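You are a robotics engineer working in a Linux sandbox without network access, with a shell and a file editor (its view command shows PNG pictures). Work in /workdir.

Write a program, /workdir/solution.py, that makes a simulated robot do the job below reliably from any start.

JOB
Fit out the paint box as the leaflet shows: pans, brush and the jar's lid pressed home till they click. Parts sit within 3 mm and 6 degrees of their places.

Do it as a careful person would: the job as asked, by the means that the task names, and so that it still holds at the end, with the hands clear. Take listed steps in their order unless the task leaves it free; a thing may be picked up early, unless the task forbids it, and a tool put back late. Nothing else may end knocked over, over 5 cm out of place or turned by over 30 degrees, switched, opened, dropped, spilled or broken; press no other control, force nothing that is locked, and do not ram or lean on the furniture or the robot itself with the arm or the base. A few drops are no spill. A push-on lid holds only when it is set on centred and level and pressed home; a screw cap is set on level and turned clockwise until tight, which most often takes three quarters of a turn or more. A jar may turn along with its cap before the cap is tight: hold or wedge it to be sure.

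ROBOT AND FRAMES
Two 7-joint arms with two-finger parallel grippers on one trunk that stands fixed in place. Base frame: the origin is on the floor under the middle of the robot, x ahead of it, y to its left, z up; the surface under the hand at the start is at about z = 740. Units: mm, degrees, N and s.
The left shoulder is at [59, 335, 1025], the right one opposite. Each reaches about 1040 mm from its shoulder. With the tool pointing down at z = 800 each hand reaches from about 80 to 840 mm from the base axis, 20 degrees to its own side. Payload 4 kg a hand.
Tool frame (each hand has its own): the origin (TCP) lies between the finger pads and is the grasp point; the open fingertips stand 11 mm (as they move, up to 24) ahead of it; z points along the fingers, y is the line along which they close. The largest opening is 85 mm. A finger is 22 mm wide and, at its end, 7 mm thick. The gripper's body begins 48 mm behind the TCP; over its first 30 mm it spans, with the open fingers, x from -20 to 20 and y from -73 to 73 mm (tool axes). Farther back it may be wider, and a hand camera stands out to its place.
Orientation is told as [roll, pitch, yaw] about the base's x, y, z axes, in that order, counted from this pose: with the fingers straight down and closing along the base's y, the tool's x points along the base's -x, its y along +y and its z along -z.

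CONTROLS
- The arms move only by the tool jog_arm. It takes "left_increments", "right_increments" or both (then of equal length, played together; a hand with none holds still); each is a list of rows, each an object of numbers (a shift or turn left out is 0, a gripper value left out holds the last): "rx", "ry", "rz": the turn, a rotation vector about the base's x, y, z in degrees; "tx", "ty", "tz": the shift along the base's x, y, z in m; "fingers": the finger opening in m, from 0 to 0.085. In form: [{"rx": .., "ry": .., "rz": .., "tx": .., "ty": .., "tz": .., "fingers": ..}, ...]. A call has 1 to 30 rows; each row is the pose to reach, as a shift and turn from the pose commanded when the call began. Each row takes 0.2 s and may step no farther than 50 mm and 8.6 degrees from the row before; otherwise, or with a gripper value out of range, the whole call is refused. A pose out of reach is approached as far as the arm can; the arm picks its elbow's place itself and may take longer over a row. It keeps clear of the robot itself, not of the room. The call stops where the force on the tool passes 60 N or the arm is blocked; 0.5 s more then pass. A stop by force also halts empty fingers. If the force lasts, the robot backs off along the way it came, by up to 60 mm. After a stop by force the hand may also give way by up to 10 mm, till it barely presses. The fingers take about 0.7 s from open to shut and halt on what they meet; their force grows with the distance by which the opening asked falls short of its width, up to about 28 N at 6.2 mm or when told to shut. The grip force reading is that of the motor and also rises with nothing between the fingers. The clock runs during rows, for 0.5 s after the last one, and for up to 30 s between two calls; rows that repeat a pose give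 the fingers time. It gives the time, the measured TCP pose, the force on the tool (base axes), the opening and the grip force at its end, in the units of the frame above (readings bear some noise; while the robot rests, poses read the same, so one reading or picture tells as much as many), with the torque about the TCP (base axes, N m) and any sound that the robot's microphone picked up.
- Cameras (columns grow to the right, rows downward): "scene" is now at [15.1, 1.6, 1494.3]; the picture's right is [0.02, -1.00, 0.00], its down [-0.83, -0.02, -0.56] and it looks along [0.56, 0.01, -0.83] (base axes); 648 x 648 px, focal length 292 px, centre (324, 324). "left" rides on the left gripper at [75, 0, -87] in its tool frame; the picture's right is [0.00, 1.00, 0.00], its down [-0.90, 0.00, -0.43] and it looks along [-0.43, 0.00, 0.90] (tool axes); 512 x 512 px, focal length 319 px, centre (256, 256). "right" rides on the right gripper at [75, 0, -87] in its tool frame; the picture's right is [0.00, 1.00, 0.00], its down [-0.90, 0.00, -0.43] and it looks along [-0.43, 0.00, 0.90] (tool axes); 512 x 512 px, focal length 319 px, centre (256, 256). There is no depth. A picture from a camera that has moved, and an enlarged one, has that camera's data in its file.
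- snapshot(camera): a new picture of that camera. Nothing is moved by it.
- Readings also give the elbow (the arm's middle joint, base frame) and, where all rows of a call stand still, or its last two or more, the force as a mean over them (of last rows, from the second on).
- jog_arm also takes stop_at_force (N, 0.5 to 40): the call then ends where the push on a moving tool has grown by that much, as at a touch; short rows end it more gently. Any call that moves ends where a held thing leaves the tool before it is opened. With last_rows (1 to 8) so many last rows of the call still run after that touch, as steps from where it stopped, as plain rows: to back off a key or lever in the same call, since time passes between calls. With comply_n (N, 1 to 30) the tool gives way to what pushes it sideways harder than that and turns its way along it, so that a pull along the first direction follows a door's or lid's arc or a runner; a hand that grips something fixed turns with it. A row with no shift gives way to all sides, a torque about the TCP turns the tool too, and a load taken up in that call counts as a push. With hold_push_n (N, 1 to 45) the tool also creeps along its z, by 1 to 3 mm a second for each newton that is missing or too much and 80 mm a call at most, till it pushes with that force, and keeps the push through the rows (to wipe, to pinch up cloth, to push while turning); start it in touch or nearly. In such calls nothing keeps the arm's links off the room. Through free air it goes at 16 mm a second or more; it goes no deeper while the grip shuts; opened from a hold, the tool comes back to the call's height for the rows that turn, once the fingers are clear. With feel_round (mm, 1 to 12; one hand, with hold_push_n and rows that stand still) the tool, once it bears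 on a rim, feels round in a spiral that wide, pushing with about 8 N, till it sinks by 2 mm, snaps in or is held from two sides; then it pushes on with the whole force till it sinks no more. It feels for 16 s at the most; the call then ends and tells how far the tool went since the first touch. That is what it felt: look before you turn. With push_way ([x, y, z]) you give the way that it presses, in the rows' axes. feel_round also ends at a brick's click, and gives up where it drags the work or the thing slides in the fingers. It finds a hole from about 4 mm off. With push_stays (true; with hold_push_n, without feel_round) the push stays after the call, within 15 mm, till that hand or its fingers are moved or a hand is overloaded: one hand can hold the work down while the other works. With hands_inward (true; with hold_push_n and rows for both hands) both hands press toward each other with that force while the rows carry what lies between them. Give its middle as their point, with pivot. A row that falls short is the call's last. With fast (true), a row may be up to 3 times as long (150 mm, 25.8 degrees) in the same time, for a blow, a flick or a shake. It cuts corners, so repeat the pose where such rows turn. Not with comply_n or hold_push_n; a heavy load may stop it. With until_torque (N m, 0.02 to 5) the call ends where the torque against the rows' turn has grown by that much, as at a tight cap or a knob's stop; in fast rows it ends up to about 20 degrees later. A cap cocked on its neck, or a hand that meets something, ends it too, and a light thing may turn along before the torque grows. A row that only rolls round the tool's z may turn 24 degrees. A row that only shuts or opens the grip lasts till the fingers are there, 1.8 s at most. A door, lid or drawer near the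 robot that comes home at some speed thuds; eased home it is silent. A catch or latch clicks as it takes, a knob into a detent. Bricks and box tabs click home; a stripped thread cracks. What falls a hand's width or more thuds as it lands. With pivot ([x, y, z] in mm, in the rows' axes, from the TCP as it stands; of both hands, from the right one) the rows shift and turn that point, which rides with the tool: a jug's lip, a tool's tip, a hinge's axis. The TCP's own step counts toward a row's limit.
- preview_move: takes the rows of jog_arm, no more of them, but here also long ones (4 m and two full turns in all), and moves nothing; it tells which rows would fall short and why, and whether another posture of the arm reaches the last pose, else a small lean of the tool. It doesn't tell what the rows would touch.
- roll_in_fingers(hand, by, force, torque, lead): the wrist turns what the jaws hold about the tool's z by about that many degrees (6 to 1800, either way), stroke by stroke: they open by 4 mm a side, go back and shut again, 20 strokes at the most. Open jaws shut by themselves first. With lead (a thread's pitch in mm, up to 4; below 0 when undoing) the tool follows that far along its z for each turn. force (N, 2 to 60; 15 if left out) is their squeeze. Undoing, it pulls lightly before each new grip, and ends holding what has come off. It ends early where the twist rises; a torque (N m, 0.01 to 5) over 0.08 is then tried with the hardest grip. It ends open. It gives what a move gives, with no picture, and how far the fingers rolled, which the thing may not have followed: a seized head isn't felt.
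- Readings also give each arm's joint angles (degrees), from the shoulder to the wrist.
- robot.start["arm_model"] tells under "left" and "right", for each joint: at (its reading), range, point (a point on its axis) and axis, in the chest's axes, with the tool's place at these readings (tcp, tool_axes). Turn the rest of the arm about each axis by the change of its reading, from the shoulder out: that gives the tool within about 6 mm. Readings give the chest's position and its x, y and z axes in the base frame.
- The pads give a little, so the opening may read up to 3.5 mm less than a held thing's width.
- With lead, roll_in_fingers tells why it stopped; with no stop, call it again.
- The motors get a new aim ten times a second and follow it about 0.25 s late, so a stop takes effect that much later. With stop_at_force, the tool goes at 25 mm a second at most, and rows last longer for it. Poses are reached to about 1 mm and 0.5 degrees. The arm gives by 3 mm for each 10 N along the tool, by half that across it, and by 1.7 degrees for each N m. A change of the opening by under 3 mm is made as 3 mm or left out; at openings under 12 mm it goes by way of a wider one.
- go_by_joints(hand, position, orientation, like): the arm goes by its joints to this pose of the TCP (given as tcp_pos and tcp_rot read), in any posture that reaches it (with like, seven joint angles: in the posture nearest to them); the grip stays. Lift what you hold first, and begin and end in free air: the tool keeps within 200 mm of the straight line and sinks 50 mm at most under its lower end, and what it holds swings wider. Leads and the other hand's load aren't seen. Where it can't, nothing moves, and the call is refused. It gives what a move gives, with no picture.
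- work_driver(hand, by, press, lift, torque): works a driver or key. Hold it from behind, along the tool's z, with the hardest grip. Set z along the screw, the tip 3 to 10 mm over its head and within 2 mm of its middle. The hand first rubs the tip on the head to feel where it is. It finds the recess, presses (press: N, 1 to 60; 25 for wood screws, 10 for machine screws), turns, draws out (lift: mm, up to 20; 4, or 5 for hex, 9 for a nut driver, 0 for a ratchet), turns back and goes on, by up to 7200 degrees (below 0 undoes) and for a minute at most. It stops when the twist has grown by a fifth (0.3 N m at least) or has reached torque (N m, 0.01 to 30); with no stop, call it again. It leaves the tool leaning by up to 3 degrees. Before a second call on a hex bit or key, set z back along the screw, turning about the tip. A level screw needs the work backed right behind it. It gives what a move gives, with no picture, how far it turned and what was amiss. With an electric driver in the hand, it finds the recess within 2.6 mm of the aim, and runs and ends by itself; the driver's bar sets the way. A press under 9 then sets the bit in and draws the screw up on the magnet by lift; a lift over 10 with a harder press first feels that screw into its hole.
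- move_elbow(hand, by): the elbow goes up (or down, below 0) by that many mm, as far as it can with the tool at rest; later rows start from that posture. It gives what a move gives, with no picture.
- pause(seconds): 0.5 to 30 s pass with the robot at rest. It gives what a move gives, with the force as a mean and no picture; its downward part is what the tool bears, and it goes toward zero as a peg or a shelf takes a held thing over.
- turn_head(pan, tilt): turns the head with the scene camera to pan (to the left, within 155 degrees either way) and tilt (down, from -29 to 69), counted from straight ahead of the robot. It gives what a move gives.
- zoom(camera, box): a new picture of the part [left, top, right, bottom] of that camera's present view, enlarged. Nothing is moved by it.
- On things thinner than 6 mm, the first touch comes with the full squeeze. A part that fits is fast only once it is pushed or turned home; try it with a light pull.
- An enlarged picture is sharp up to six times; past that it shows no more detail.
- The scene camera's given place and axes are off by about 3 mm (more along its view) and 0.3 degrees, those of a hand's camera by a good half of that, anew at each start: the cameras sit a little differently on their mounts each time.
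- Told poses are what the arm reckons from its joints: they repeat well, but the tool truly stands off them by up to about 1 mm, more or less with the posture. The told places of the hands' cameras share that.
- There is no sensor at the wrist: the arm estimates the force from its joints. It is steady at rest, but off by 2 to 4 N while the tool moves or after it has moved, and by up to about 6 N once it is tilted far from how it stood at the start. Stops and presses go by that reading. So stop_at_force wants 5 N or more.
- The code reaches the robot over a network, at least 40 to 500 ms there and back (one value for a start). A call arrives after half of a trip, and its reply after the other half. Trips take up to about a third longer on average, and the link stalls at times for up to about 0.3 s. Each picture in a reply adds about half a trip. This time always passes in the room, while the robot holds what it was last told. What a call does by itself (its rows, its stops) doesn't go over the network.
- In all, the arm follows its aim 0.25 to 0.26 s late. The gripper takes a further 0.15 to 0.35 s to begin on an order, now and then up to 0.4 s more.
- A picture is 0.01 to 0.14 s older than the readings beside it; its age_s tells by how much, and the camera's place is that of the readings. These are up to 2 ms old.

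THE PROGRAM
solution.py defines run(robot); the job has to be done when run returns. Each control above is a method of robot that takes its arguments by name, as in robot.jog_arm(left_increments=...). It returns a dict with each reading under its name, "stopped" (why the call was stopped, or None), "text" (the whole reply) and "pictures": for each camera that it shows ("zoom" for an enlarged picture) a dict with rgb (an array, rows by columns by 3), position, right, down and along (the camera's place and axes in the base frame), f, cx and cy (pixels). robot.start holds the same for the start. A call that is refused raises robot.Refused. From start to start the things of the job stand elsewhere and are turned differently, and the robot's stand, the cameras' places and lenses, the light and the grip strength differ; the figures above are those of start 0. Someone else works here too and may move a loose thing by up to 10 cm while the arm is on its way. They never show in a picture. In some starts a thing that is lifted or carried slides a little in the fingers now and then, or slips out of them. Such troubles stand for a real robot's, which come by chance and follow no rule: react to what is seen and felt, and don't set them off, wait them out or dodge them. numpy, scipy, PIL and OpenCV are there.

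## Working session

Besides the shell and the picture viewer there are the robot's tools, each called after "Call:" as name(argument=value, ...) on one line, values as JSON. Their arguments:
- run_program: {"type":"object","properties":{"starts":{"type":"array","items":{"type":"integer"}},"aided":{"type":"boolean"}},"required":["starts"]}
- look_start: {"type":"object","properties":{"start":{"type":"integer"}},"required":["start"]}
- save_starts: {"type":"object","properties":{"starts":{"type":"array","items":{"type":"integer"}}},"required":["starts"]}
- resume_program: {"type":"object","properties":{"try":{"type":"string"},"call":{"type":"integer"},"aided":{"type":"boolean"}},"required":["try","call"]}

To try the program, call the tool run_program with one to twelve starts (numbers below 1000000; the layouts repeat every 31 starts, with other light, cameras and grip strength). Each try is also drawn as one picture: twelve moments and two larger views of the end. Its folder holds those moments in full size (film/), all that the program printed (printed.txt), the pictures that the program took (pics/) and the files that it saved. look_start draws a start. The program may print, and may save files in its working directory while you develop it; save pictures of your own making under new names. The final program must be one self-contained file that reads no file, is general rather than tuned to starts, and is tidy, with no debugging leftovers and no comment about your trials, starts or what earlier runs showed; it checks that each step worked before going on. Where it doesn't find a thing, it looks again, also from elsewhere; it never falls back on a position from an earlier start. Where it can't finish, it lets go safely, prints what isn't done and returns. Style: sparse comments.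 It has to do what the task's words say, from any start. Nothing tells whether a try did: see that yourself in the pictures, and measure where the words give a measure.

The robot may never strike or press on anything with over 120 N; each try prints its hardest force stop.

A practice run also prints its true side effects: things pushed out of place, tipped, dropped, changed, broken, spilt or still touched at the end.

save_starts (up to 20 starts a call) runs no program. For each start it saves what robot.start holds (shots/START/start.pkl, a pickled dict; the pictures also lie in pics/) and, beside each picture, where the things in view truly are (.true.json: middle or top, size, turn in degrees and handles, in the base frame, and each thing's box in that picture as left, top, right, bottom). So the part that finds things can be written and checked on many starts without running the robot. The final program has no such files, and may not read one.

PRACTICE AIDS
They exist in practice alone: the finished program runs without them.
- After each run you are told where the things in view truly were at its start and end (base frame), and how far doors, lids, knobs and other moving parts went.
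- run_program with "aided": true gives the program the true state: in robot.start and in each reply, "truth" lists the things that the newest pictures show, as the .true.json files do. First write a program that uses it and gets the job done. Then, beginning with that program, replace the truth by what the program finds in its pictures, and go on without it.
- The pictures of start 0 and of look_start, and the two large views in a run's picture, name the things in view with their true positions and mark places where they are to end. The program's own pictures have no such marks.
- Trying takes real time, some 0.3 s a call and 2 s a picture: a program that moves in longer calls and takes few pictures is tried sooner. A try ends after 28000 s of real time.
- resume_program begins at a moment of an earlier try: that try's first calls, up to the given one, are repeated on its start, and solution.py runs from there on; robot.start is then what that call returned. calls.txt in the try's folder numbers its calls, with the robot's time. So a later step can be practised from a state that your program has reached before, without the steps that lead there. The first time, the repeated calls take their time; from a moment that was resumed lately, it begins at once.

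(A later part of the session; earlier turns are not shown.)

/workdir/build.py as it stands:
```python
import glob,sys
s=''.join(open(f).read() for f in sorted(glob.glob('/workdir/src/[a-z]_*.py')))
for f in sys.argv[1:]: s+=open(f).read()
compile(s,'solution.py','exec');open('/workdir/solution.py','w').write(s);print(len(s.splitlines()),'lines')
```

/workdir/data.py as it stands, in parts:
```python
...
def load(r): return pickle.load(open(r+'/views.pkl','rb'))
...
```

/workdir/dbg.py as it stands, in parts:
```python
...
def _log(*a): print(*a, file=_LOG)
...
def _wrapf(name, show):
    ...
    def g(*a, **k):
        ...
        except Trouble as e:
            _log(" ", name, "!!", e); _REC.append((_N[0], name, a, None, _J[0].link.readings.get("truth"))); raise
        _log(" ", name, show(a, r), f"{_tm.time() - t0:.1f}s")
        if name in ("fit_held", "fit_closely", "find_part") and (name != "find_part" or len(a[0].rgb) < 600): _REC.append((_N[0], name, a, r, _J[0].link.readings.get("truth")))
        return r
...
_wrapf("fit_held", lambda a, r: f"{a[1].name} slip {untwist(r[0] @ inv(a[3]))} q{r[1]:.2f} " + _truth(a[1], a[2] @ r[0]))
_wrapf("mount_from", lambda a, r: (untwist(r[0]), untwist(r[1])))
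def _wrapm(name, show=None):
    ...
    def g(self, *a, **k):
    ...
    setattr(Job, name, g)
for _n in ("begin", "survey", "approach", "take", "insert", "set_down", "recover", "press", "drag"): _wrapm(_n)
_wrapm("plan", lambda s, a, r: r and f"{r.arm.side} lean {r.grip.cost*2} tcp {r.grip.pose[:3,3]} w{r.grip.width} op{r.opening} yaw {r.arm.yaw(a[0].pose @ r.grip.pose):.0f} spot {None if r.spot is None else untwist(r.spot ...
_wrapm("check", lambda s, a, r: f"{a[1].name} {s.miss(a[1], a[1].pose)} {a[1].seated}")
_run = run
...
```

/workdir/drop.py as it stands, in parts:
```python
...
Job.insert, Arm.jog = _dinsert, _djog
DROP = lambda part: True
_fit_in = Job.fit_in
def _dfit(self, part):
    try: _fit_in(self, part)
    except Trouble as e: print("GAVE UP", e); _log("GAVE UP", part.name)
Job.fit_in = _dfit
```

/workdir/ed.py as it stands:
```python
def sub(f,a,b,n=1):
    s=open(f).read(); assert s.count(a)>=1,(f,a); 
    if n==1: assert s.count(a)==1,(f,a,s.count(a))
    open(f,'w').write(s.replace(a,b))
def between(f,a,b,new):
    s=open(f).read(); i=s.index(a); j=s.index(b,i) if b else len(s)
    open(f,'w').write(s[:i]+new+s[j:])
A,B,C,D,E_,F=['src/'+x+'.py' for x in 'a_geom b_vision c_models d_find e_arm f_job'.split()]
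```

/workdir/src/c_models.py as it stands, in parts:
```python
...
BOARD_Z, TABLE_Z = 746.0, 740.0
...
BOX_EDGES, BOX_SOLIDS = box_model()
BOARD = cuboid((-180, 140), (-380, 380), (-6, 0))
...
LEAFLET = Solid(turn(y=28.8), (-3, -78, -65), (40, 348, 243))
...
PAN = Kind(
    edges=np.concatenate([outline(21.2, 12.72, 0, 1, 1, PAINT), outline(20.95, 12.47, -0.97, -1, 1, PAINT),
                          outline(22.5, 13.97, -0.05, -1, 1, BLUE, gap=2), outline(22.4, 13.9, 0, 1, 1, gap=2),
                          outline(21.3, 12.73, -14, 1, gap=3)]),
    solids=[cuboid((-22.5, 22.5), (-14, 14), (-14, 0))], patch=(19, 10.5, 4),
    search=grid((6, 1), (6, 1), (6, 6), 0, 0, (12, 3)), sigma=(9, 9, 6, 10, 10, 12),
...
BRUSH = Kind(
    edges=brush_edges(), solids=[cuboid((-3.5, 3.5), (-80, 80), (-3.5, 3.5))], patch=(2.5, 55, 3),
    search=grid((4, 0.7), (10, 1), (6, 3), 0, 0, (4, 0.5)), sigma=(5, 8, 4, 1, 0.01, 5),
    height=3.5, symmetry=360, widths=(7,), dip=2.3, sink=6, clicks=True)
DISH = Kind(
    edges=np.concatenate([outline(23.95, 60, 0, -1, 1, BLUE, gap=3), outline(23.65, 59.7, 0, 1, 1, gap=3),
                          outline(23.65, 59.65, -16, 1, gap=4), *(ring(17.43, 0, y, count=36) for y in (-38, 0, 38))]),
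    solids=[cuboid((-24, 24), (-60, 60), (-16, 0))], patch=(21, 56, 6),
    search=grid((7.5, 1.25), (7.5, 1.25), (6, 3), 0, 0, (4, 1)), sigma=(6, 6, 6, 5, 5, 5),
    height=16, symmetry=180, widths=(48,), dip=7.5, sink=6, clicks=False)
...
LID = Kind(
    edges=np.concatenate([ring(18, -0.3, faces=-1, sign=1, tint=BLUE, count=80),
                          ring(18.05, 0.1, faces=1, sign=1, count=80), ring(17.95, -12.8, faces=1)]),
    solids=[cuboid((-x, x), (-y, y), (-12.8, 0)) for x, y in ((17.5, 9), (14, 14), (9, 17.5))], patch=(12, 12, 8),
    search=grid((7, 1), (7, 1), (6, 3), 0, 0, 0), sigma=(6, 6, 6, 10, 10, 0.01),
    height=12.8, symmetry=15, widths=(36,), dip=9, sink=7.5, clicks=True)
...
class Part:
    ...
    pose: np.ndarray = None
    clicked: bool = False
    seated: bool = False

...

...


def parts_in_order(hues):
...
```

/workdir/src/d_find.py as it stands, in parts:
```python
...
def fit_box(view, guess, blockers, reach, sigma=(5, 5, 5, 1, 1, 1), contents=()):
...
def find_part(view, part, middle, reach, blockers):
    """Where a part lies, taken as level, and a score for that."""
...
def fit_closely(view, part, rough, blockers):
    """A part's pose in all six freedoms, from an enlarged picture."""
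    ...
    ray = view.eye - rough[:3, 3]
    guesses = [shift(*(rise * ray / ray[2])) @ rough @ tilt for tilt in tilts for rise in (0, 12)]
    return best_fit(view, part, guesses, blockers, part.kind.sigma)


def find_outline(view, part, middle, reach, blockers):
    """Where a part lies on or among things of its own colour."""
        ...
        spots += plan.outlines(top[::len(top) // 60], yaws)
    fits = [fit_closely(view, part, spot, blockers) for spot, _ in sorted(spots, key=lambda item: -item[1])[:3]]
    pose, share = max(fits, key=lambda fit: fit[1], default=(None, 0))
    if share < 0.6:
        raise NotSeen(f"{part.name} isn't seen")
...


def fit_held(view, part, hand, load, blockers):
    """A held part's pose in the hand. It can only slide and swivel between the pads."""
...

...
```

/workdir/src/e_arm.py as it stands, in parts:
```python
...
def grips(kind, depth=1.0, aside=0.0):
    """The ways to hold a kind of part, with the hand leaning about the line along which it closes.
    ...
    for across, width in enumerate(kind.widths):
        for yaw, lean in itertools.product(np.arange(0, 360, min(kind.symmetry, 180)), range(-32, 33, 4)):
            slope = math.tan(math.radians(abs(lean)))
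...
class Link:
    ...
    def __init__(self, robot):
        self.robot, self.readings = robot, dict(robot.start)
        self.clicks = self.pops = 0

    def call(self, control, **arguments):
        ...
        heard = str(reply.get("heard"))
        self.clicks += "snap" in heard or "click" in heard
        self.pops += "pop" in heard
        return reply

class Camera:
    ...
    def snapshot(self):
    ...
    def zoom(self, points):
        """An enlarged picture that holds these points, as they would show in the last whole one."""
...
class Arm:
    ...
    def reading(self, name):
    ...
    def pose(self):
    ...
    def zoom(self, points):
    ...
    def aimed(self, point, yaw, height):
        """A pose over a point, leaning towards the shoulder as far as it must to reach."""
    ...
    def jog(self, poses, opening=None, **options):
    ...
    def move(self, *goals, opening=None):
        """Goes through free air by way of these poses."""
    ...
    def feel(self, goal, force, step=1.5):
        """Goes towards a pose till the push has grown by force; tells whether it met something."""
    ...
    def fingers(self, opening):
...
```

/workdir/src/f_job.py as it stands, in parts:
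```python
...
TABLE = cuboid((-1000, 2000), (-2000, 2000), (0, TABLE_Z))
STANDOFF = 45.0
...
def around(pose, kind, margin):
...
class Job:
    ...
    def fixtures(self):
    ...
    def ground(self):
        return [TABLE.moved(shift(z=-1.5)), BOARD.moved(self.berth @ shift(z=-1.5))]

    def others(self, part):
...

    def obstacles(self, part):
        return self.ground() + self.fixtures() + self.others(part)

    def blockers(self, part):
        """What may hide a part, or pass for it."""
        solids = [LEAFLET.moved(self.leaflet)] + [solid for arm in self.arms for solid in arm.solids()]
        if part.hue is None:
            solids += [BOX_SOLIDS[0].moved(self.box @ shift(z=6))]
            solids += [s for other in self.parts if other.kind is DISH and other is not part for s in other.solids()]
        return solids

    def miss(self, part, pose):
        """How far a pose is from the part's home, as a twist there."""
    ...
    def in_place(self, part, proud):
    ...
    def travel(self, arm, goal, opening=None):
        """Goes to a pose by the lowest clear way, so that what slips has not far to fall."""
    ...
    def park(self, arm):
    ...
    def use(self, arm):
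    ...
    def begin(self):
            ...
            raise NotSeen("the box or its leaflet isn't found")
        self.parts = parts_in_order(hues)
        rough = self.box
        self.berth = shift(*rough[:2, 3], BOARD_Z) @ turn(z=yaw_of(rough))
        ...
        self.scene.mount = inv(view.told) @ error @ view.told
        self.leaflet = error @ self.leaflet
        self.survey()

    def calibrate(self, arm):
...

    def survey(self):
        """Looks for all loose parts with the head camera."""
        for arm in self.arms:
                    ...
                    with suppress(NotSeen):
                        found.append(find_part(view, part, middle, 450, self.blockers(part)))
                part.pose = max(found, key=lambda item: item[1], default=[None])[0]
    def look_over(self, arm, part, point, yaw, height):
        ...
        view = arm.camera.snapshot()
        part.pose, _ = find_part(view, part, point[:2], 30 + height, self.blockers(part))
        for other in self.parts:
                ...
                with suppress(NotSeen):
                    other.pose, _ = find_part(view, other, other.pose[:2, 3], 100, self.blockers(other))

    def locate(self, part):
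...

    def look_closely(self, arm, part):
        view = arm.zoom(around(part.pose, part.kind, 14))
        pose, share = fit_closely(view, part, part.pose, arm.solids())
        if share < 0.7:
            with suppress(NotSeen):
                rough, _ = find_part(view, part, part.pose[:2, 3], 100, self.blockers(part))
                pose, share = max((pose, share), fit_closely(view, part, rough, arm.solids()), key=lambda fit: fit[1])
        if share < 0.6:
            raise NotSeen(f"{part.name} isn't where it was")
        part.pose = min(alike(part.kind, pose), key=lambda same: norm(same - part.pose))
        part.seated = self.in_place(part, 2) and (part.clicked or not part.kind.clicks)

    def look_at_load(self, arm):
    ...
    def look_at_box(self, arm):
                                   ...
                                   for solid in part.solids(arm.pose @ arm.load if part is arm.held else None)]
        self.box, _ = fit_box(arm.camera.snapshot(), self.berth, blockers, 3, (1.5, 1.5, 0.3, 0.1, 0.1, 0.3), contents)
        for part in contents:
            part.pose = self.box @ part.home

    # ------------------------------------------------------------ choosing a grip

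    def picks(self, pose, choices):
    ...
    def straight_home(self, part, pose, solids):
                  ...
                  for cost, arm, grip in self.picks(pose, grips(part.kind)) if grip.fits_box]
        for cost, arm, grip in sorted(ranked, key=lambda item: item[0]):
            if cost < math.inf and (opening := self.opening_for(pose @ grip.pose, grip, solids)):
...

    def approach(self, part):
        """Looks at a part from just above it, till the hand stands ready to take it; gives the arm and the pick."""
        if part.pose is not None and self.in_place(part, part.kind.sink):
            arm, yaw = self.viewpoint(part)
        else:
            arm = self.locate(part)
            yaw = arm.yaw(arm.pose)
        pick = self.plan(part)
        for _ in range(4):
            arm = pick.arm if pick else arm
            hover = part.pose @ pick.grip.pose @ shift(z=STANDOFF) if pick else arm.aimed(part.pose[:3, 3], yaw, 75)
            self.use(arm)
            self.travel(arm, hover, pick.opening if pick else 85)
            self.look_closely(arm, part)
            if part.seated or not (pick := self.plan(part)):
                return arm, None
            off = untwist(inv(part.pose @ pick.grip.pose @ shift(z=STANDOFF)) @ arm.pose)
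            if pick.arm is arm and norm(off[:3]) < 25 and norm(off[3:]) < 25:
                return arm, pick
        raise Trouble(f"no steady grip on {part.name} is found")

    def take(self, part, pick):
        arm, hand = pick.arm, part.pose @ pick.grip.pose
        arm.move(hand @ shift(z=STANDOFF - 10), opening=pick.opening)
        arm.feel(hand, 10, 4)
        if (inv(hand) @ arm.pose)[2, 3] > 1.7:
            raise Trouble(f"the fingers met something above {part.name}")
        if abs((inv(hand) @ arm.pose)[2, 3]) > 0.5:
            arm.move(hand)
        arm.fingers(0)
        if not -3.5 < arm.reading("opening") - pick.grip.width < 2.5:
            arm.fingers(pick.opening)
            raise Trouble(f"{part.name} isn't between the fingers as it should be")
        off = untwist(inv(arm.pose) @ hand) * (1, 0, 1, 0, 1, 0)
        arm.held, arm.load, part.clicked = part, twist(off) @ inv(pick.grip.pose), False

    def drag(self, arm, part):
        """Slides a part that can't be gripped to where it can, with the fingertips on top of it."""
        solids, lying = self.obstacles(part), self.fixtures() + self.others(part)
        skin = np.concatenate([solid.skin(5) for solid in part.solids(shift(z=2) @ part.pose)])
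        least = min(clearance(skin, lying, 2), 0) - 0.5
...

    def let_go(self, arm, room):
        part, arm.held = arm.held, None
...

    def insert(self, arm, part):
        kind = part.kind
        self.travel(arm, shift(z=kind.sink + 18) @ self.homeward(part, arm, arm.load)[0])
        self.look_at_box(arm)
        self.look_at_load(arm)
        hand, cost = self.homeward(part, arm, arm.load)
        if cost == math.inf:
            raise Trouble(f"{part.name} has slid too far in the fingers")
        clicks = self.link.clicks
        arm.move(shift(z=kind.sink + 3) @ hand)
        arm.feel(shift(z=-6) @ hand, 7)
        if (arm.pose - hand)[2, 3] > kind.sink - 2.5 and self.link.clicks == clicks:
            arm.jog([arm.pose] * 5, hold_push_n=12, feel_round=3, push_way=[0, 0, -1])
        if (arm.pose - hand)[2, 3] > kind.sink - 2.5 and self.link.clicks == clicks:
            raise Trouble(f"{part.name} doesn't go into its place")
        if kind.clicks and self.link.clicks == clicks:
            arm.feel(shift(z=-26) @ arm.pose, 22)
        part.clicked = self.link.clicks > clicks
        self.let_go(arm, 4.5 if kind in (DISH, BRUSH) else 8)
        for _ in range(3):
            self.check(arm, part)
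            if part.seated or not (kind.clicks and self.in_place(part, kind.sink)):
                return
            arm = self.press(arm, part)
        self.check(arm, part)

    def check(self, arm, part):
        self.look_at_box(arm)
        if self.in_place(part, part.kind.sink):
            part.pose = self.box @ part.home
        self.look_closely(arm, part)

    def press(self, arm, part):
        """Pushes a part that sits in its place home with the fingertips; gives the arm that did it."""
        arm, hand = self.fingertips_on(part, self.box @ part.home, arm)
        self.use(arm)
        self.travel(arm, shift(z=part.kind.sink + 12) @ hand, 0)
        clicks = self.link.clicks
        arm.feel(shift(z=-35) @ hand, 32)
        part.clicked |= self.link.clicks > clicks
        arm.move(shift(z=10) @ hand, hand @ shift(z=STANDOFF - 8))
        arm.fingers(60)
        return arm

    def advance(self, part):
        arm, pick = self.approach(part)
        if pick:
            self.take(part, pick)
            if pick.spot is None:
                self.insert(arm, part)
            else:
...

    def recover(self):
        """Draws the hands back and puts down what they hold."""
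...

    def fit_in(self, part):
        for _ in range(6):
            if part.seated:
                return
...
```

```bash
cd /workdir; python3 - <<'E'
from ed import *
between(D,'''    fits = [fit_closely(view, part, spot, blockers) for spot''','def fit_held','''    for spot, score in sorted(spots, key=lambda item: -item[1]):
        if score > 0.5 and (fit := fit_closely(view, part, spot, blockers))[1] > 0.72:
            return fit[0]
    raise NotSeen(f"{part.name} isn't seen")


''')
sub(C,"dip=2.3, sink=6","dip=3.5, sink=6")
sub(E_,"        self.clicks = self.pops = 0\n","        self.latched = False  # whether the last thing heard was a part clicking home, not coming loose\n")
sub(E_,'''        self.clicks += "snap" in heard or "click" in heard
        self.pops += "pop" in heard
''','''        self.latched = "snap" in heard or "click" in heard or (self.latched and "pop" not in heard)
''')
sub(E_,"np.arange(0, 360, min(kind.symmetry, 180))","range(0, 360, np.clip(kind.symmetry, 30, 180))")
sub(F,"return [TABLE.moved(shift(z=-1.5)), BOARD.moved(self.berth @ shift(z=-1.5))]","return [TABLE.moved(shift(z=-3)), BOARD.moved(self.berth @ shift(z=-3))]")
between(F,"    def blockers(self","    def miss(",'''    def blockers(self, part):
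        """What may hide a part, or pass for it."""
        solids = [LEAFLET.moved(self.leaflet)] + [solid for arm in self.arms for solid in arm.solids()]
        if part.kind is LID:
            solids += [solid for other in self.parts if other.kind is DISH for solid in other.solids()]
        return solids

''')
sub(F,'''    def survey(self):
''','''    def spot(self, view, part, middle, reach):
        """Where a part shows by its colour; a white one doesn't show so in the white box."""
        box = [BOX_SOLIDS[0].moved(self.box @ shift(z=6))] if part.hue is None else []
        return find_part(view, part, middle, reach, self.blockers(part) + box)

    def search(self, view, part, middle, reach):
        try:
            return self.spot(view, part, middle, reach)[0]
        except NotSeen:
            if part.hue is not None:
                raise
        return find_outline(view, part, middle, min(reach, 200), self.blockers(part))

    def survey(self):
''')
sub(F,"found.append(find_part(view, part, middle, 450, self.blockers(part)))","found.append(self.spot(view, part, middle, 450))")
sub(F,"part.pose, _ = find_part(view, part, point[:2], 30 + height, self.blockers(part))","part.pose = self.search(view, part, point[:2], 30 + height)")
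sub(F,"other.pose, _ = find_part(view, other, other.pose[:2, 3], 100, self.blockers(other))","other.pose, _ = self.spot(view, other, other.pose[:2, 3], 100)")
sub(F,"rough, _ = find_part(view, part, part.pose[:2, 3], 100, self.blockers(part))","rough = self.search(view, part, part.pose[:2, 3], 100)")
sub(F,'''        part.seated = self.in_place(part, 2) and (part.clicked or not part.kind.clicks)
''','''        part.clicked = self.link.latched
        part.seated = self.in_place(part, 2) and (part.clicked or not part.kind.clicks)
''')
sub(F,"for cost, arm, grip in sorted(ranked, key=lambda item: item[0]):","for cost, arm, grip in sorted(ranked, key=lambda item: item[0])[:50]:")
between(F,"    def approach(self","    def let_go",'''    def approach(self, part):
        """Looks at a part from just above it, till the hand stands ready to take it; gives the arm and the pick."""
        if part.pose is not None and self.in_place(part, part.kind.sink):
            arm, yaw = self.viewpoint(part)
        else:
            arm = self.locate(part)
            yaw = arm.yaw(arm.pose)
        pick = self.plan(part)
        for _ in range(4):
            arm = pick.arm if pick else arm
            hover = part.pose @ pick.grip.pose @ shift(z=STANDOFF) if pick else arm.aimed(part.pose[:3, 3], yaw, 75)
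            self.use(arm)
            self.travel(arm, hover, pick.opening if pick else 85)
            self.look_closely(arm, part)
            if part.seated or not (pick := self.plan(part)):
                return arm, None
            off = untwist(inv(part.pose @ pick.grip.pose @ shift(z=STANDOFF)) @ arm.pose)
            if pick.arm is arm and norm(off[:3]) < 25 and norm(off[3:]) < 25:
                return arm, pick
        raise Trouble(f"no steady grip on {part.name} is found")

    def take(self, part, pick):
        arm, hand = pick.arm, part.pose @ pick.grip.pose
        deeper = 5 if part.kind is BRUSH else 0  # so thin that the fingertips must find what it lies on
        arm.move(hand @ shift(z=STANDOFF - 10), opening=pick.opening)
        met = arm.feel(hand @ shift(z=-deeper), 10, 4)
        high = (inv(hand) @ arm.pose)[2, 3]
        if high > 1.7 + deeper / 3:
            raise Trouble(f"the fingers met something above {part.name}")
        if met and deeper:
            hand = hand @ shift(z=high)
        elif abs(high) > 0.5:
            arm.move(hand)
        arm.fingers(0)
        if not -3.5 < arm.reading("opening") - pick.grip.width < 2.5:
            arm.fingers(pick.opening)
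            raise Trouble(f"{part.name} isn't between the fingers as it should be")
        off = untwist(inv(arm.pose) @ hand) * (1, 0, 1, 0, 1, 0)
        arm.held, arm.load = part, twist(off) @ inv(pick.grip.pose)
        self.link.latched = part.pressed = False

    def way_out(self, part):
        """A level shift that brings a part to where it can be gripped."""
        solids, things = self.obstacles(part), self.fixtures() + self.others(part)
        skin = np.concatenate([solid.skin(5) for solid in part.kind.solids])
        flat = level(part.pose)
        flat[2, 3] = BOARD_Z + part.kind.height
        least = min(clearance(apply(shift(z=2) @ part.pose, skin), things, 2), 0) - 0.5
        for length, angle in itertools.product((12, 24, 40, 60), sorted(range(0, 360, 30), key=lambda a: abs(a - 180))):
            way = apply(turn(z=angle), (length, 0, 0))
            if all(clearance(apply(shift(*way * t) @ shift(z=2) @ part.pose, skin), things, 2) > least
                   for t in (0.25, 0.5, 0.75, 1)):
                on_board = clearance(apply(shift(*way) @ flat, skin), things, 2) > 0
                goal = shift(*way) @ (flat if on_board else part.pose)
                if any(self.opening_for(goal @ grip.pose, grip, solids)
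                       for _, _, grip in self.picks(goal, grips(part.kind))[:8]):
                    return way
        raise Trouble(f"{part.name} can't be gripped or slid free")

    def drag(self, arm, part):
        """Slides a part that can't be gripped, with the fingertips on top of it."""
        way = self.way_out(part)
        arm, hand = self.fingertips_on(part, part.pose, arm)
        self.use(arm)
        self.travel(arm, shift(z=22) @ hand, 0)
        if not arm.feel(shift(z=-12) @ hand, 5):
            raise Trouble(f"the fingertips don't meet {part.name}")
        goal = shift(*way * (1 + 8 / norm(way))) @ arm.pose
        arm.jog(arm.between(arm.pose, goal, 4), hold_push_n=6, push_way=[0, 0, -1])
        part.pose = shift(*way) @ part.pose
        arm.move(shift(z=STANDOFF) @ arm.pose)
        arm.fingers(60)

''')
between(F,"    def insert(self","    def recover",'''    def insert(self, arm, part):
        kind = part.kind

        def caught():
            return (arm.pose - hand)[2, 3] > kind.sink - 2.5 and not self.link.latched

        self.travel(arm, shift(z=kind.sink + 18) @ self.homeward(part, arm, arm.load)[0])
        self.look_at_box(arm)
        self.look_at_load(arm)
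        hand, cost = self.homeward(part, arm, arm.load)
        if cost == math.inf:
            raise Trouble(f"{part.name} has slid too far in the fingers")
        arm.move(shift(z=kind.sink + 3) @ hand)
        if not arm.feel(shift(z=-9) @ hand, 7):
            raise Trouble(f"{part.name} meets nothing at its place")
        if caught():
            arm.jog([arm.pose] * 5, hold_push_n=12, feel_round=3, push_way=[0, 0, -1])
        if caught():
            raise Trouble(f"{part.name} doesn't go into its place")
        if kind.clicks and not self.link.latched:
            arm.feel(shift(z=-26) @ arm.pose, 22)
        self.let_go(arm, 4.5 if kind in (DISH, BRUSH) else 8)
        self.check(arm, part)
        self.press_home(arm, part)

    def check(self, arm, part):
        self.look_at_box(arm)
        if self.in_place(part, part.kind.sink):
            part.pose = self.box @ part.home
        self.look_closely(arm, part)

    def wants_pressing(self, part):
        return part.kind.clicks and not part.seated and self.in_place(part, part.kind.sink)

    def press_home(self, arm, part):
        """Pushes a part that sits in its place with the fingertips, till it is home."""
        for _ in range(3):
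            if self.wants_pressing(part):
                part.pressed = True
                arm, hand = self.fingertips_on(part, self.box @ part.home, arm)
                self.use(arm)
                self.travel(arm, shift(z=part.kind.sink + 12) @ hand, 0)
                arm.feel(shift(z=-35) @ hand, 32)
                arm.move(shift(z=10) @ hand, hand @ shift(z=STANDOFF - 8))
                arm.fingers(60)
                self.check(arm, part)

    def advance(self, part):
        arm, pick = self.approach(part)
        if self.wants_pressing(part) and not part.pressed:
            self.press_home(arm, part)
        elif pick:
            self.take(part, pick)
            if pick.spot is None:
                self.insert(arm, part)
            else:
                self.set_down(arm, pick.spot)
        elif not part.seated:
            self.drag(arm, part)

''')
sub(F,'''    def fit_in(self, part):
''','''    def fit_in(self, part):
        self.link.latched = part.clicked
''')
sub(C,"    clicked: bool = False\n","    pressed: bool = False  # with the fingertips, since it was last held\n    clicked: bool = False\n")
sub('dbg.py','"recover", "press", "drag")','"recover", "drag")')
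sub('dbg.py','_wrapf("mount_from"','_wrapf("find_outline", lambda a, r: f"{a[1].name} {untwist(r)}")\n_wrapf("mount_from"')
sub('dbg.py','''_wrapm("check"''','''_wrapm("way_out", lambda s, a, r: r)\n_wrapm("fingertips_on", lambda s, a, r: (r[0].side, untwist(r[1])))\n_wrapm("check"''')
E
grep -n "def recover" -A45 src/f_job.py
```

```text
452:    def recover(self):
453-        """Draws the hands back and puts down what they hold."""
454-        for arm in self.arms:
455-            if arm.held:
456-                spots = (spot for spot in self.free_spots(arm.held) if arm.strain(spot @ inv(arm.load)) < math.inf)
457-                if (spot := next(spots, None)) is not None:
458-                    self.set_down(arm, spot)
459-                else:
460-                    arm.feel(shift(z=-90) @ arm.pose, 6)
461-                    self.let_go(arm, 10)
462-            elif arm.pose[2, 3] < BOARD_Z + 80:
463-                arm.move(arm.pose @ shift(z=STANDOFF))
464-
465-    def fit_in(self, part):
466-        self.link.latched = part.clicked
467-        for _ in range(6):
468-            if part.seated:
469-                return
470-            try:
471-                self.advance(part)
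472-            except Trouble as why:
473-                print(f"{part.name}: {why}")
474-                with suppress(Trouble):
475-                    self.recover()
476-        if not part.seated:
477-            raise Trouble(f"{part.name} can't be fitted")
478-
479-
480-def run(robot):
481-    job = Job(robot)
482-    try:
483-        job.begin()
484-        for part in job.parts:
485-            job.fit_in(part)
486-    except Trouble as why:
487-        print("Stopped:", why)
488-    for arm in job.arms:
489-        with suppress(Trouble):
490-            job.park(arm)
491-    missing = [part.name for part in job.parts if not part.seated]
492-    print("Not done: " + ", ".join(missing) if missing else "The paint box is fitted out.")
```

```bash
cd /workdir; python3 - <<'E'
from ed import *
sub(D,"for rise in (0, 12)]","for rise in (0, 12, 24, 36)]")
sub(E_,"        self.latched = False  # whether the last thing heard was a part clicking home, not coming loose\n",
"        self.latched = False  # the part in work was heard to click home\n        self.loosened = False  # another one was heard to come loose\n")
sub(E_,'''        self.latched = "snap"''','''        self.loosened |= "pop" in heard and not self.latched
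        self.latched = "snap"''')
sub(F,'''        self.link.latched = part.pressed = False
''','''        part.pressed = False
''')
sub(F,'''        if part.pose is not None and self.in_place(part, part.kind.sink):
            arm, yaw = self.viewpoint(part)
        else:
            arm = self.locate(part)
            yaw = arm.yaw(arm.pose)
        pick = self.plan(part)
''','''        arm = self.locate(part)
        pick = self.plan(part)
''')
sub(F,'''            arm = pick.arm if pick else arm
            hover = part.pose @ pick.grip.pose @ shift(z=STANDOFF) if pick else arm.aimed(part.pose[:3, 3], yaw, 75)
            self.use(arm)
            self.travel(arm, hover, pick.opening if pick else 85)
''','''            if pick:
                arm = pick.arm
                self.use(arm)
                self.travel(arm, part.pose @ pick.grip.pose @ shift(z=STANDOFF), pick.opening)
            else:
                self.travel(arm, arm.aimed(part.pose[:3, 3], arm.yaw(arm.pose), 75), 85)
''')
sub(F,'''    def obstacles(self, part):''','''    def neighbours(self, part):
        return [solid for other in self.parts if other is not part and other.seated for solid in other.solids()]

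    def obstacles(self, part):''')
between(F,"    def look_closely(self","        if share < 0.6:",'''    def look_closely(self, arm, part):
        view, blockers = arm.zoom(around(part.pose, part.kind, 14)), arm.solids() + self.neighbours(part)
        pose, share = fit_closely(view, part, part.pose, blockers)
        if share < 0.7:
            with suppress(NotSeen):
                rough = self.search(view, part, part.pose[:2, 3], 100)
                pose, share = max((pose, share), fit_closely(view, part, rough, blockers), key=lambda fit: fit[1])
''')
sub(F,'''        self.box, _ = fit_box(arm.camera.snapshot(), self.berth, blockers, 3, (1.5, 1.5, 0.3, 0.1, 0.1, 0.3), contents)
''','''        with suppress(NotSeen):  # its stops hold it within about a millimetre
            self.box, _ = fit_box(arm.camera.snapshot(), self.berth, blockers, 3, (1.5, 1.5, 0.3, 0.1, 0.1, 0.3), contents)
''')
sub(F,'''    # ------------------------------------------------------------ choosing a grip
''','''    def inspect(self):
        """Looks into the box with the head camera; what doesn't show at home no longer counts as seated."""
        for arm in self.arms:
            self.park(arm)
        view = self.scene.zoom(apply(self.berth, [(0, -160, 0), (0, 160, 0)]))
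        contents = [part for part in self.parts if part.seated]
        box, _ = fit_box(view, self.berth, (), 6, (4, 4, 0.3, 0.1, 0.1, 0.5), contents)
        for part in contents:
            pose, share = best_fit(view, part, [box @ part.home], self.neighbours(part), (3, 3, 0.5, 1, 1, 3))
            part.seated = share > 0.5 and apart(pose, box @ part.home) < 3

    # ------------------------------------------------------------ choosing a grip
''')
between(F,"    def press_home(self","    def advance",'''    def press(self, arm, part):
        """Pushes on a part in its place with the fingertips; gives the arm that did it."""
        arm, hand = self.fingertips_on(part, self.box @ part.home, arm)
        self.use(arm)
        self.travel(arm, shift(z=part.kind.sink + 12) @ hand, 0)
        arm.feel(shift(z=-35) @ hand, 32)
        arm.move(shift(z=10) @ hand, hand @ shift(z=STANDOFF - 8))
        arm.fingers(60)
        part.pressed = True
        return arm

    def press_home(self, arm, part):
        for _ in range(3):
            if self.wants_pressing(part):
                arm = self.press(arm, part)
                self.check(arm, part)

''')
between(F,"    def fit_in(self",None,'''    def fit_in(self, part):
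        self.link.latched = part.clicked
        for _ in range(6):
            if part.seated:
                return
            try:
                self.advance(part)
            except Trouble as why:
                print(f"{part.name}: {why}")
                with suppress(Trouble):
                    self.recover()
        if not part.seated:
            raise Trouble(f"{part.name} can't be fitted")

    def fit_all(self):
        for part in self.parts:
            self.fit_in(part)
        if self.link.loosened:
            for part in self.parts:
                if part.kind.clicks:
                    self.press(self.arms[0], part)
            self.link.loosened = False

    def undone(self):
        return [part.name for part in self.parts if not part.seated] if self.parts else ["all the parts"]


def run(robot):
    job = Job(robot)
    for last in (False, False, True):
        try:
            if not job.parts:
                job.begin()
            job.fit_all()
        except Trouble as why:
            print(why)
        with suppress(Trouble):
            job.recover()
            if job.parts and not last:
                job.inspect()
        if not job.undone():
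            break
    for arm in job.arms:
        with suppress(Trouble):
            job.park(arm)
    print("Not done: " + ", ".join(job.undone()) if job.undone() else "The paint box is fitted out.")
''')
sub(F,'''        self.parts = parts_in_order(hues)
        rough''','''        rough''')
sub(F,'''        self.leaflet = error @ self.leaflet
''','''        self.leaflet = error @ self.leaflet
        self.parts = parts_in_order(hues)
''')
sub('dbg.py','"recover", "drag")','"recover", "drag", "press", "inspect")')
sub('dbg.py','_wrapf("mount_from"','''_bf = best_fit
def best_fit(view, part, g, b, sigma):
    r = _bf(view, part, g, b, sigma)
    if tuple(sigma) == (3, 3, 0.5, 1, 1, 3): _log("  insp", part.name, r[0] is not None and untwist(inv(g[0]) @ r[0]), round(float(r[1]), 2))
    return r
_wrapf("mount_from"''')
sub('drop.py',"DROP = lambda part: True","DROP = lambda part: part.kind is not PAN")
E
python3 build.py dbg.py drop.py; python3 - <<'E'
import pickle,numpy as np
for s in range(0,31,3):
    d=pickle.load(open(f'/workdir/shots/{s}/start.pkl','rb'));print(s,d['left_tcp_pos'],d['left_tcp_rot'],d['right_tcp_pos'],d['right_tcp_rot'],d['chest position'],d['head pan, tilt'])
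E
```

```text
1469 lines
0 [492.9, 228.5, 998.3] [0.0, 0.0, 0.0] [440.3, -132.4, 1051.9] [0.0, 0.0, 0.1] [-0.1, -0.0, 1024.8] [1.3, 55.9]
3 [465.5, 280.6, 1086.5] [0.0, 0.0, 0.0] [454.3, -74.0, 1027.1] [0.0, -0.1, 0.0] [0.0, -0.1, 1024.9] [11.4, 54.7]
6 [417.5, 192.7, 1081.4] [0.0, 0.0, 0.1] [490.3, -234.6, 1035.6] [0.0, -0.1, 0.1] [-0.2, 0.1, 1024.8] [1.0, 50.2]
9 [463.5, 283.6, 1082.5] [0.0, 0.0, 0.0] [451.4, -88.1, 1064.9] [0.0, 0.0, -0.1] [-0.1, -0.2, 1024.8] [3.2, 48.1]
12 [473.8, 266.8, 1006.8] [-0.1, 0.0, 0.0] [424.5, -176.1, 1068.0] [0.0, -0.1, 0.0] [-0.1, 0.2, 1024.8] [5.7, 51.4]
15 [472.2, 268.7, 1065.2] [0.0, 0.0, 0.1] [447.1, -106.0, 1051.2] [0.0, 0.0, 0.1] [-0.0, 0.1, 1025.0] [9.7, 40.8]
18 [427.6, 335.6, 1084.9] [-0.1, 0.0, 0.1] [373.3, -44.0, 1053.6] [-0.1, -0.1, 0.0] [0.0, 0.1, 1024.9] [4.2, 42.4]
21 [543.8, 299.7, 1019.5] [0.0, 0.0, 0.0] [450.1, -94.3, 1041.2] [0.0, 0.0, 0.1] [0.1, -0.0, 1024.8] [9.3, 52.5]
24 [490.4, 234.5, 1012.7] [0.0, 0.0, 0.1] [525.1, -139.9, 1028.8] [0.1, 0.0, 0.1] [-0.0, 0.1, 1025.0] [0.1, 55.1]
27 [417.6, 193.2, 1088.5] [0.0, 0.0, 0.1] [442.9, -123.3, 1053.7] [0.0, 0.0, 0.0] [0.0, 0.1, 1024.8] [3.7, 52.8]
30 [523.7, 145.5, 1006.4] [0.0, 0.0, 0.1] [478.3, -258.6, 1058.9] [0.0, 0.0, 0.0] [-0.0, 0.1, 1024.8] [-10.9, 45.9]
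```

```bash
cd /workdir; python3 - <<'E'
from ed import *
sub('drop.py','''    try: _fit_in(self, part)
    except Trouble as e: print("GAVE UP", e); _log("GAVE UP", part.name)''','''    if part.name in _gave: return
    try: _fit_in(self, part)
    except Trouble as e: print("GAVE UP", e); _log("GAVE UP", part.name); _gave.add(part.name)''')
sub('drop.py',"_fit_in = Job.fit_in","_fit_in = Job.fit_in; _gave = set()")
sub('dbg.py','''_REC.append((_N[0], name, a, None, _J[0].link.readings.get("truth"))); raise''','''len(_REC) < 150 and _REC.append((_N[0], name, a, None, _J[0].link.readings.get("truth"))); raise''')
sub('dbg.py','''if name in ("fit_held", "fit_closely", "find_part") and''','''if name in ("fit_held", "fit_closely", "find_part") and len(_REC) < 150 and''')
E
python3 build.py dbg.py drop.py; rm -f runs/020_*/rec.pkl runs/01[0-5]_*/rec.pkl
```

```text
1470 lines
```

Call:
run_program(starts=[38,54,55,58,60,75], aided=true)

```text
start 38: the program ran to its end; ended at 752 s after 351 calls; force stops 0; side effects: none; picture: runs/021_start38/film.png
truly, at the start (base frame, mm): mixing dish middle [775.0, -270.0, 754.0], turned -110.0 degrees; water jar middle [702.0, -140.0, 765.0], turned 125.0 degrees; paint pan middle [710.0, 254.0, 753.0], turned 163.0 degrees; paint pan middle [806.0, 156.0, 753.0], turned -78.0 degrees; paint pan middle [515.0, 346.0, 753.0], turned -49.0 degrees; paint pan middle [769.0, 362.0, 753.0], turned -143.0 degrees; paint pan middle [714.0, 453.0, 751.0], turned -22.0 degrees; paint pan middle [656.0, 450.0, 751.0], turned -101.0 degrees; paint pan middle [838.0, 385.0, 752.0], turned -143.0 degrees; paint pan middle [544.0, 199.0, 753.0], turned 116.0 degrees; jar lid middle [632.0, -293.0, 752.0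], turned 140.0 degrees; travel brush middle [587.0, -200.0, 758.0], turned -90.0 degrees; paint parts board middle [673.0, 60.0, 749.0], turned -90.0 degrees; paint box middle [693.0, 60.0, 753.0], turned -90.0 degrees
truly, at the end (base frame, mm): mixing dish middle [679.0, 122.0, 758.0], turned -90.0 degrees; water jar middle [669.0, -34.0, 769.0], turned 90.0 degrees; paint pan middle [736.0, 176.0, 757.0], turned 90.0 degrees; paint pan middle [736.0, 143.0, 757.0], turned -90.0 degrees; paint pan middle [736.0, 110.0, 757.0], turned -90.0 degrees; paint pan middle [736.0, 77.0, 757.0], turned 90.0 degrees; paint pan middle [736.0, 44.0, 757.0], turned -90.0 degrees; paint pan middle [736.0, 11.0, 757.0], turned -90.0 degrees; paint pan middle [736.0, -22.0, 757.0], turned 90.0 degrees; paint pan middle [736.0, -55.0, 757.0], turned 90.0 degrees; jar lid middle [669.0, -34.0, 787.0], turned 105.0 degrees; travel brush middle [637.0, 98.0, 758.0], turned -90.0 degrees; teal stitched napkin middle [636.0, 652.0, 741.0], its own corners [[768.0, 531.0, 741.0], [759.0, 775.0, 742.0], [512.0, 768.0, 741.0], [521.0, 525.0, 743.0]], 100% lying open
pan 4: pan 4 isn't between the fingers as it should be
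brush: test drop
mixing dish: test drop
jar: test drop
lid: test drop
The paint box is fitted out.
calls 351 t 751.0

start 54: the program ran to its end; ended at 998 s after 512 calls; force stops 0; side effects: none; picture: runs/021_start54/film.png
truly, at the start (base frame, mm): mixing dish middle [736.0, -298.0, 754.0], turned -115.0 degrees; water jar middle [618.0, -244.0, 765.0], turned -57.0 degrees; paint pan middle [761.0, 89.0, 753.0], turned 89.0 degrees; paint pan middle [744.0, 148.0, 753.0], turned -19.0 degrees; paint pan middle [519.0, -40.0, 753.0], turned 110.0 degrees; paint pan middle [795.0, 331.0, 751.0], turned 70.0 degrees; paint pan middle [675.0, 347.0, 752.0], turned -151.0 degrees; paint pan middle [592.0, 348.0, 752.0], turned -8.0 degrees; paint pan middle [785.0, 263.0, 753.0], turned -98.0 degrees; paint pan middle [531.0, 64.0, 753.0], turned 158.0 degrees; jar lid middle [650.0, -322.0, 752.0], turned 116.0 degrees; travel brush middle [537.0, -300.0, 758.0], turned -90.0 degrees; paint parts board middle [623.0, -40.0, 749.0], turned -90.0 degrees; teal stitched napkin middle [586.0, 552.0, 741.0], its own corners [[718.0, 430.0, 741.0], [709.0, 674.0, 742.0], [463.0, 668.0, 741.0], [471.0, 424.0, 743.0]], 100% lying open; paint box middle [643.0, -40.0, 753.0], turned -90.0 degrees
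truly, at the end (base frame, mm): mixing dish middle [629.0, 22.0, 758.0], turned -90.0 degrees; water jar middle [618.0, -135.0, 769.0], turned 0.0 degrees; paint pan middle [686.0, 75.0, 757.0], turned 90.0 degrees; paint pan middle [686.0, 42.0, 757.0], turned -90.0 degrees; paint pan middle [686.0, 9.0, 757.0], turned 90.0 degrees; paint pan middle [686.0, -24.0, 757.0], turned -90.0 degrees; paint pan middle [686.0, -57.0, 757.0], turned 90.0 degrees; paint pan middle [686.0, -90.0, 757.0], turned -90.0 degrees; paint pan middle [686.0, -123.0, 757.0], turned 90.0 degrees; paint pan middle [686.0, -156.0, 757.0], turned 90.0 degrees; jar lid middle [618.0, -135.0, 787.0], turned 132.0 degrees; travel brush middle [587.0, -3.0, 758.0], turned -90.0 degrees; teal stitched napkin middle [586.0, 552.0, 741.0], its own corners [[718.0, 430.0, 741.0], [709.0, 674.0, 742.0], [463.0, 668.0, 741.0], [471.0, 424.0, 743.0]], 100% lying open
brush: test drop
mixing dish: test drop
jar: test drop
lid: test drop
jar: jar isn't found
jar: jar isn't found
jar: jar isn't found
jar: jar isn't found
jar: jar isn't found
jar: jar isn't found
GAVE UP jar can't be fitted
Not done: jar
calls 512 t 997.7

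start 55: the program ran to its end; ended at 853 s after 471 calls; force stops 0; side effects: none; picture: runs/021_start55/film.png
truly, at the start (base frame, mm): mixing dish middle [680.0, -365.0, 754.0], turned -91.0 degrees; water jar middle [726.0, -247.0, 765.0], turned -50.0 degrees; paint pan middle [628.0, 161.0, 753.0], turned -96.0 degrees; paint pan middle [754.0, 106.0, 753.0], turned -174.0 degrees; paint pan middle [604.0, 371.0, 747.0], turned 149.0 degrees; paint pan middle [787.0, 229.0, 752.0], turned 115.0 degrees; paint pan middle [687.0, 335.0, 753.0], turned 18.0 degrees; paint pan middle [526.0, -25.0, 753.0], turned -150.0 degrees; paint pan middle [746.0, 309.0, 753.0], turned 167.0 degrees; paint pan middle [468.0, 288.0, 753.0], turned 17.0 degrees; jar lid middle [600.0, -415.0, 752.0], turned -68.0 degrees; travel brush middle [537.0, -300.0, 758.0], turned -90.0 degrees; paint parts board middle [623.0, -40.0, 749.0], turned -90.0 degrees; paint box middle [643.0, -40.0, 753.0], turned -90.0 degrees; teal stitched napkin middle [586.0, 552.0, 741.0], its own corners [[718.0, 431.0, 741.0], [709.0, 675.0, 742.0], [462.0, 668.0, 741.0], [471.0, 424.0, 743.0]], 100% lying open
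truly, at the end (base frame, mm): mixing dish middle [629.0, 22.0, 758.0], turned -90.0 degrees; water jar middle [618.0, -135.0, 769.0], turned -90.0 degrees; paint pan middle [686.0, 75.0, 757.0], turned -90.0 degrees; paint pan middle [686.0, 42.0, 757.0], turned 90.0 degrees; paint pan middle [686.0, 9.0, 757.0], turned 90.0 degrees; paint pan middle [686.0, -24.0, 757.0], turned 90.0 degrees; paint pan middle [686.0, -57.0, 757.0], turned -90.0 degrees; paint pan middle [686.0, -90.0, 757.0], turned -90.0 degrees; paint pan middle [686.0, -123.0, 757.0], turned 90.0 degrees; paint pan middle [686.0, -156.0, 757.0], turned 90.0 degrees; jar lid middle [618.0, -135.0, 787.0], turned -42.0 degrees; travel brush middle [587.0, -3.0, 758.0], turned -90.0 degrees; teal stitched napkin middle [586.0, 552.0, 741.0], its own corners [[718.0, 431.0, 741.0], [709.0, 675.0, 742.0], [462.0, 668.0, 741.0], [471.0, 424.0, 743.0]], 100% lying open
pan 1: pan 1 isn't between the fingers as it should be
brush: test drop
mixing dish: test drop
jar: test drop
lid: test drop
jar: jar isn't found
jar: jar isn't found
jar: jar isn't found
jar: jar isn't found
jar: jar isn't found
jar: jar isn't found
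GAVE UP jar can't be fitted
Not done: jar
calls 471 t 852.8

start 58: the program ran to its end; ended at 1234 s after 488 calls; force stops 0; side effects: none; picture: runs/021_start58/film.png
truly, at the start (base frame, mm): mixing dish middle [637.0, -330.0, 753.0], turned -154.0 degrees; water jar middle [722.0, -128.0, 765.0], turned -116.0 degrees; paint pan middle [608.0, 265.0, 753.0], turned 159.0 degrees; paint pan middle [757.0, 234.0, 753.0], turned 115.0 degrees; paint pan middle [466.0, 398.0, 753.0], turned -106.0 degrees; paint pan middle [734.0, 432.0, 753.0], turned -112.0 degrees; paint pan middle [506.0, 293.0, 753.0], turned -22.0 degrees; paint pan middle [630.0, 369.0, 753.0], turned -167.0 degrees; paint pan middle [749.0, 322.0, 753.0], turned 172.0 degrees; paint pan middle [494.0, 99.0, 753.0], turned 170.0 degrees; jar lid middle [618.0, -184.0, 752.0], turned -165.0 degrees; travel brush middle [537.0, -200.0, 758.0], turned -90.0 degrees; paint parts board middle [623.0, 60.0, 749.0], turned -90.0 degrees; paint box middle [643.0, 60.0, 753.0], turned -90.0 degrees
truly, at the end (base frame, mm): mixing dish middle [627.0, 122.0, 758.0], turned -90.0 degrees; water jar middle [653.0, -112.0, 767.0], turned -160.0 degrees; paint pan middle [685.0, 176.0, 757.0], turned 90.0 degrees; paint pan middle [685.0, 143.0, 757.0], turned 90.0 degrees; paint pan middle [685.0, 110.0, 757.0], turned -90.0 degrees; paint pan middle [685.0, 77.0, 757.0], turned -90.0 degrees; paint pan middle [685.0, 44.0, 757.0], turned -90.0 degrees; paint pan middle [685.0, 11.0, 757.0], turned 90.0 degrees; paint pan middle [685.0, -22.0, 757.0], turned 90.0 degrees; paint pan middle [685.0, -55.0, 757.0], turned 90.0 degrees; jar lid middle [515.0, 0.0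, 752.0], turned -116.0 degrees; travel brush middle [585.0, 89.0, 757.0], turned -90.0 degrees; teal stitched napkin middle [586.0, 652.0, 741.0], its own corners [[718.0, 531.0, 741.0], [709.0, 775.0, 742.0], [462.0, 768.0, 741.0], [471.0, 524.0, 743.0]], 100% lying open
pan 4: the part slipped out of the fingers
brush: test drop
GAVE UP brush can't be fitted
mixing dish: test drop
mixing dish: the part slipped out of the fingers
jar: test drop
jar: jar isn't where it was
jar: jar isn't where it was
jar: jar isn't where it was
jar: jar isn't where it was
jar: jar isn't where it was
GAVE UP jar can't be fitted
lid: test drop
lid: lid isn't where it was
lid: lid meets nothing at its place
lid: lid meets nothing at its place
lid: lid meets nothing at its place
lid: lid meets nothing at its place
GAVE UP lid can't be fitted
Not done: brush, jar, lid
calls 488 t 1234.0

start 60: the program ran to its end; ended at 805 s after 394 calls; force stops 0; side effects: none; picture: runs/021_start60/film.png
truly, at the start (base frame, mm): mixing dish middle [778.0, -345.0, 754.0], turned 175.0 degrees; water jar middle [608.0, -295.0, 765.0], turned -104.0 degrees; paint pan middle [740.0, 106.0, 753.0], turned 100.0 degrees; paint pan middle [748.0, -22.0, 753.0], turned 175.0 degrees; paint pan middle [580.0, 302.0, 751.0], turned -37.0 degrees; paint pan middle [772.0, 175.0, 753.0], turned 160.0 degrees; paint pan middle [554.0, 218.0, 753.0], turned -1.0 degrees; paint pan middle [485.0, 1.0, 753.0], turned 66.0 degrees; paint pan middle [763.0, 298.0, 752.0], turned 61.0 degrees; paint pan middle [493.0, 190.0, 753.0], turned 18.0 degrees; jar lid middle [618.0, -421.0, 752.0], turned 75.0 degrees; travel brush middle [537.0, -350.0, 758.0], turned -90.0 degrees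; paint parts board middle [623.0, -90.0, 749.0], turned -90.0 degrees; paint box middle [643.0, -90.0, 753.0], turned -90.0 degrees; teal stitched napkin middle [586.0, 502.0, 741.0], its own corners [[718.0, 381.0, 741.0], [709.0, 625.0, 742.0], [462.0, 618.0, 741.0], [471.0, 374.0, 743.0]], 100% lying open
truly, at the end (base frame, mm): mixing dish middle [629.0, -28.0, 758.0], turned -90.0 degrees; water jar middle [619.0, -185.0, 769.0], turned 90.0 degrees; paint pan middle [686.0, 26.0, 757.0], turned 90.0 degrees; paint pan middle [686.0, -7.0, 757.0], turned -90.0 degrees; paint pan middle [686.0, -40.0, 757.0], turned -90.0 degrees; paint pan middle [686.0, -73.0, 757.0], turned 90.0 degrees; paint pan middle [686.0, -106.0, 757.0], turned -90.0 degrees; paint pan middle [686.0, -139.0, 757.0], turned 90.0 degrees; paint pan middle [686.0, -172.0, 757.0], turned -90.0 degrees; paint pan middle [686.0, -205.0, 757.0], turned 90.0 degrees; jar lid middle [515.0, 1.0, 752.0], turned 176.0 degrees; travel brush middle [587.0, -52.0, 758.0], turned -90.0 degrees; teal stitched napkin middle [586.0, 502.0, 741.0], its own corners [[718.0, 381.0, 741.0], [709.0, 625.0, 742.0], [462.0, 618.0, 741.0], [471.0, 374.0, 743.0]], 100% lying open
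pan 5: the part slipped out of the fingers
brush: test drop
mixing dish: test drop
jar: test drop
lid: test drop
lid: lid doesn't go into its place
lid: lid doesn't go into its place
lid: lid doesn't go into its place
lid: lid doesn't go into its place
lid: lid doesn't go into its place
GAVE UP lid can't be fitted
Not done: lid
calls 394 t 802.5

start 75: the program ran to its end; ended at 933 s after 461 calls; force stops 0; side effects: none; picture: runs/021_start75/film.png
truly, at the start (base frame, mm): mixing dish middle [697.0, -466.0, 754.0], turned 79.0 degrees; water jar middle [632.0, -327.0, 765.0], turned -63.0 degrees; paint pan middle [612.0, 60.0, 753.0], turned -113.0 degrees; paint pan middle [756.0, 4.0, 753.0], turned 39.0 degrees; paint pan middle [484.0, 137.0, 753.0], turned 154.0 degrees; paint pan middle [782.0, 114.0, 753.0], turned 160.0 degrees; paint pan middle [471.0, 242.0, 753.0], turned 170.0 degrees; paint pan middle [468.0, -44.0, 753.0], turned 111.0 degrees; paint pan middle [752.0, 242.0, 753.0], turned 66.0 degrees; paint pan middle [688.0, 226.0, 753.0], turned -3.0 degrees; jar lid middle [624.0, -474.0, 752.0], turned -94.0 degrees; travel brush middle [537.0, -400.0, 758.0], turned -90.0 degrees; teal stitched napkin middle [586.0, 452.0, 741.0], its own corners [[718.0, 331.0, 741.0], [709.0, 575.0, 742.0], [462.0, 568.0, 741.0], [471.0, 324.0, 743.0]], 100% lying open; paint parts board middle [623.0, -140.0, 749.0], turned -90.0 degrees; paint box middle [643.0, -140.0, 753.0], turned -90.0 degrees
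truly, at the end (base frame, mm): mixing dish middle [627.0, -77.0, 758.0], turned 90.0 degrees; water jar middle [618.0, -234.0, 769.0], turned 90.0 degrees; paint pan middle [685.0, -23.0, 757.0], turned -90.0 degrees; paint pan middle [685.0, -56.0, 757.0], turned 90.0 degrees; paint pan middle [685.0, -89.0, 757.0], turned 90.0 degrees; paint pan middle [685.0, -122.0, 757.0], turned 90.0 degrees; paint pan middle [685.0, -155.0, 757.0], turned 90.0 degrees; paint pan middle [685.0, -188.0, 757.0], turned 90.0 degrees; paint pan middle [685.0, -221.0, 757.0], turned 90.0 degrees; paint pan middle [685.0, -254.0, 757.0], turned -90.0 degrees; jar lid middle [514.0, 0.0, 752.0], turned -15.0 degrees; travel brush middle [586.0, -101.0, 758.0], turned -90.0 degrees; teal stitched napkin middle [586.0, 452.0, 741.0], its own corners [[718.0, 331.0, 741.0], [709.0, 575.0, 742.0], [462.0, 568.0, 741.0], [471.0, 324.0, 743.0]], 100% lying open
pan 8: pan 8 isn't between the fingers as it should be
brush: test drop
mixing dish: test drop
jar: test drop
lid: test drop
lid: lid doesn't go into its place
lid: lid doesn't go into its place
lid: lid doesn't go into its place
lid: lid doesn't go into its place
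lid: lid doesn't go into its place
GAVE UP lid can't be fitted
Not done: lid
calls 461 t 932.3
```

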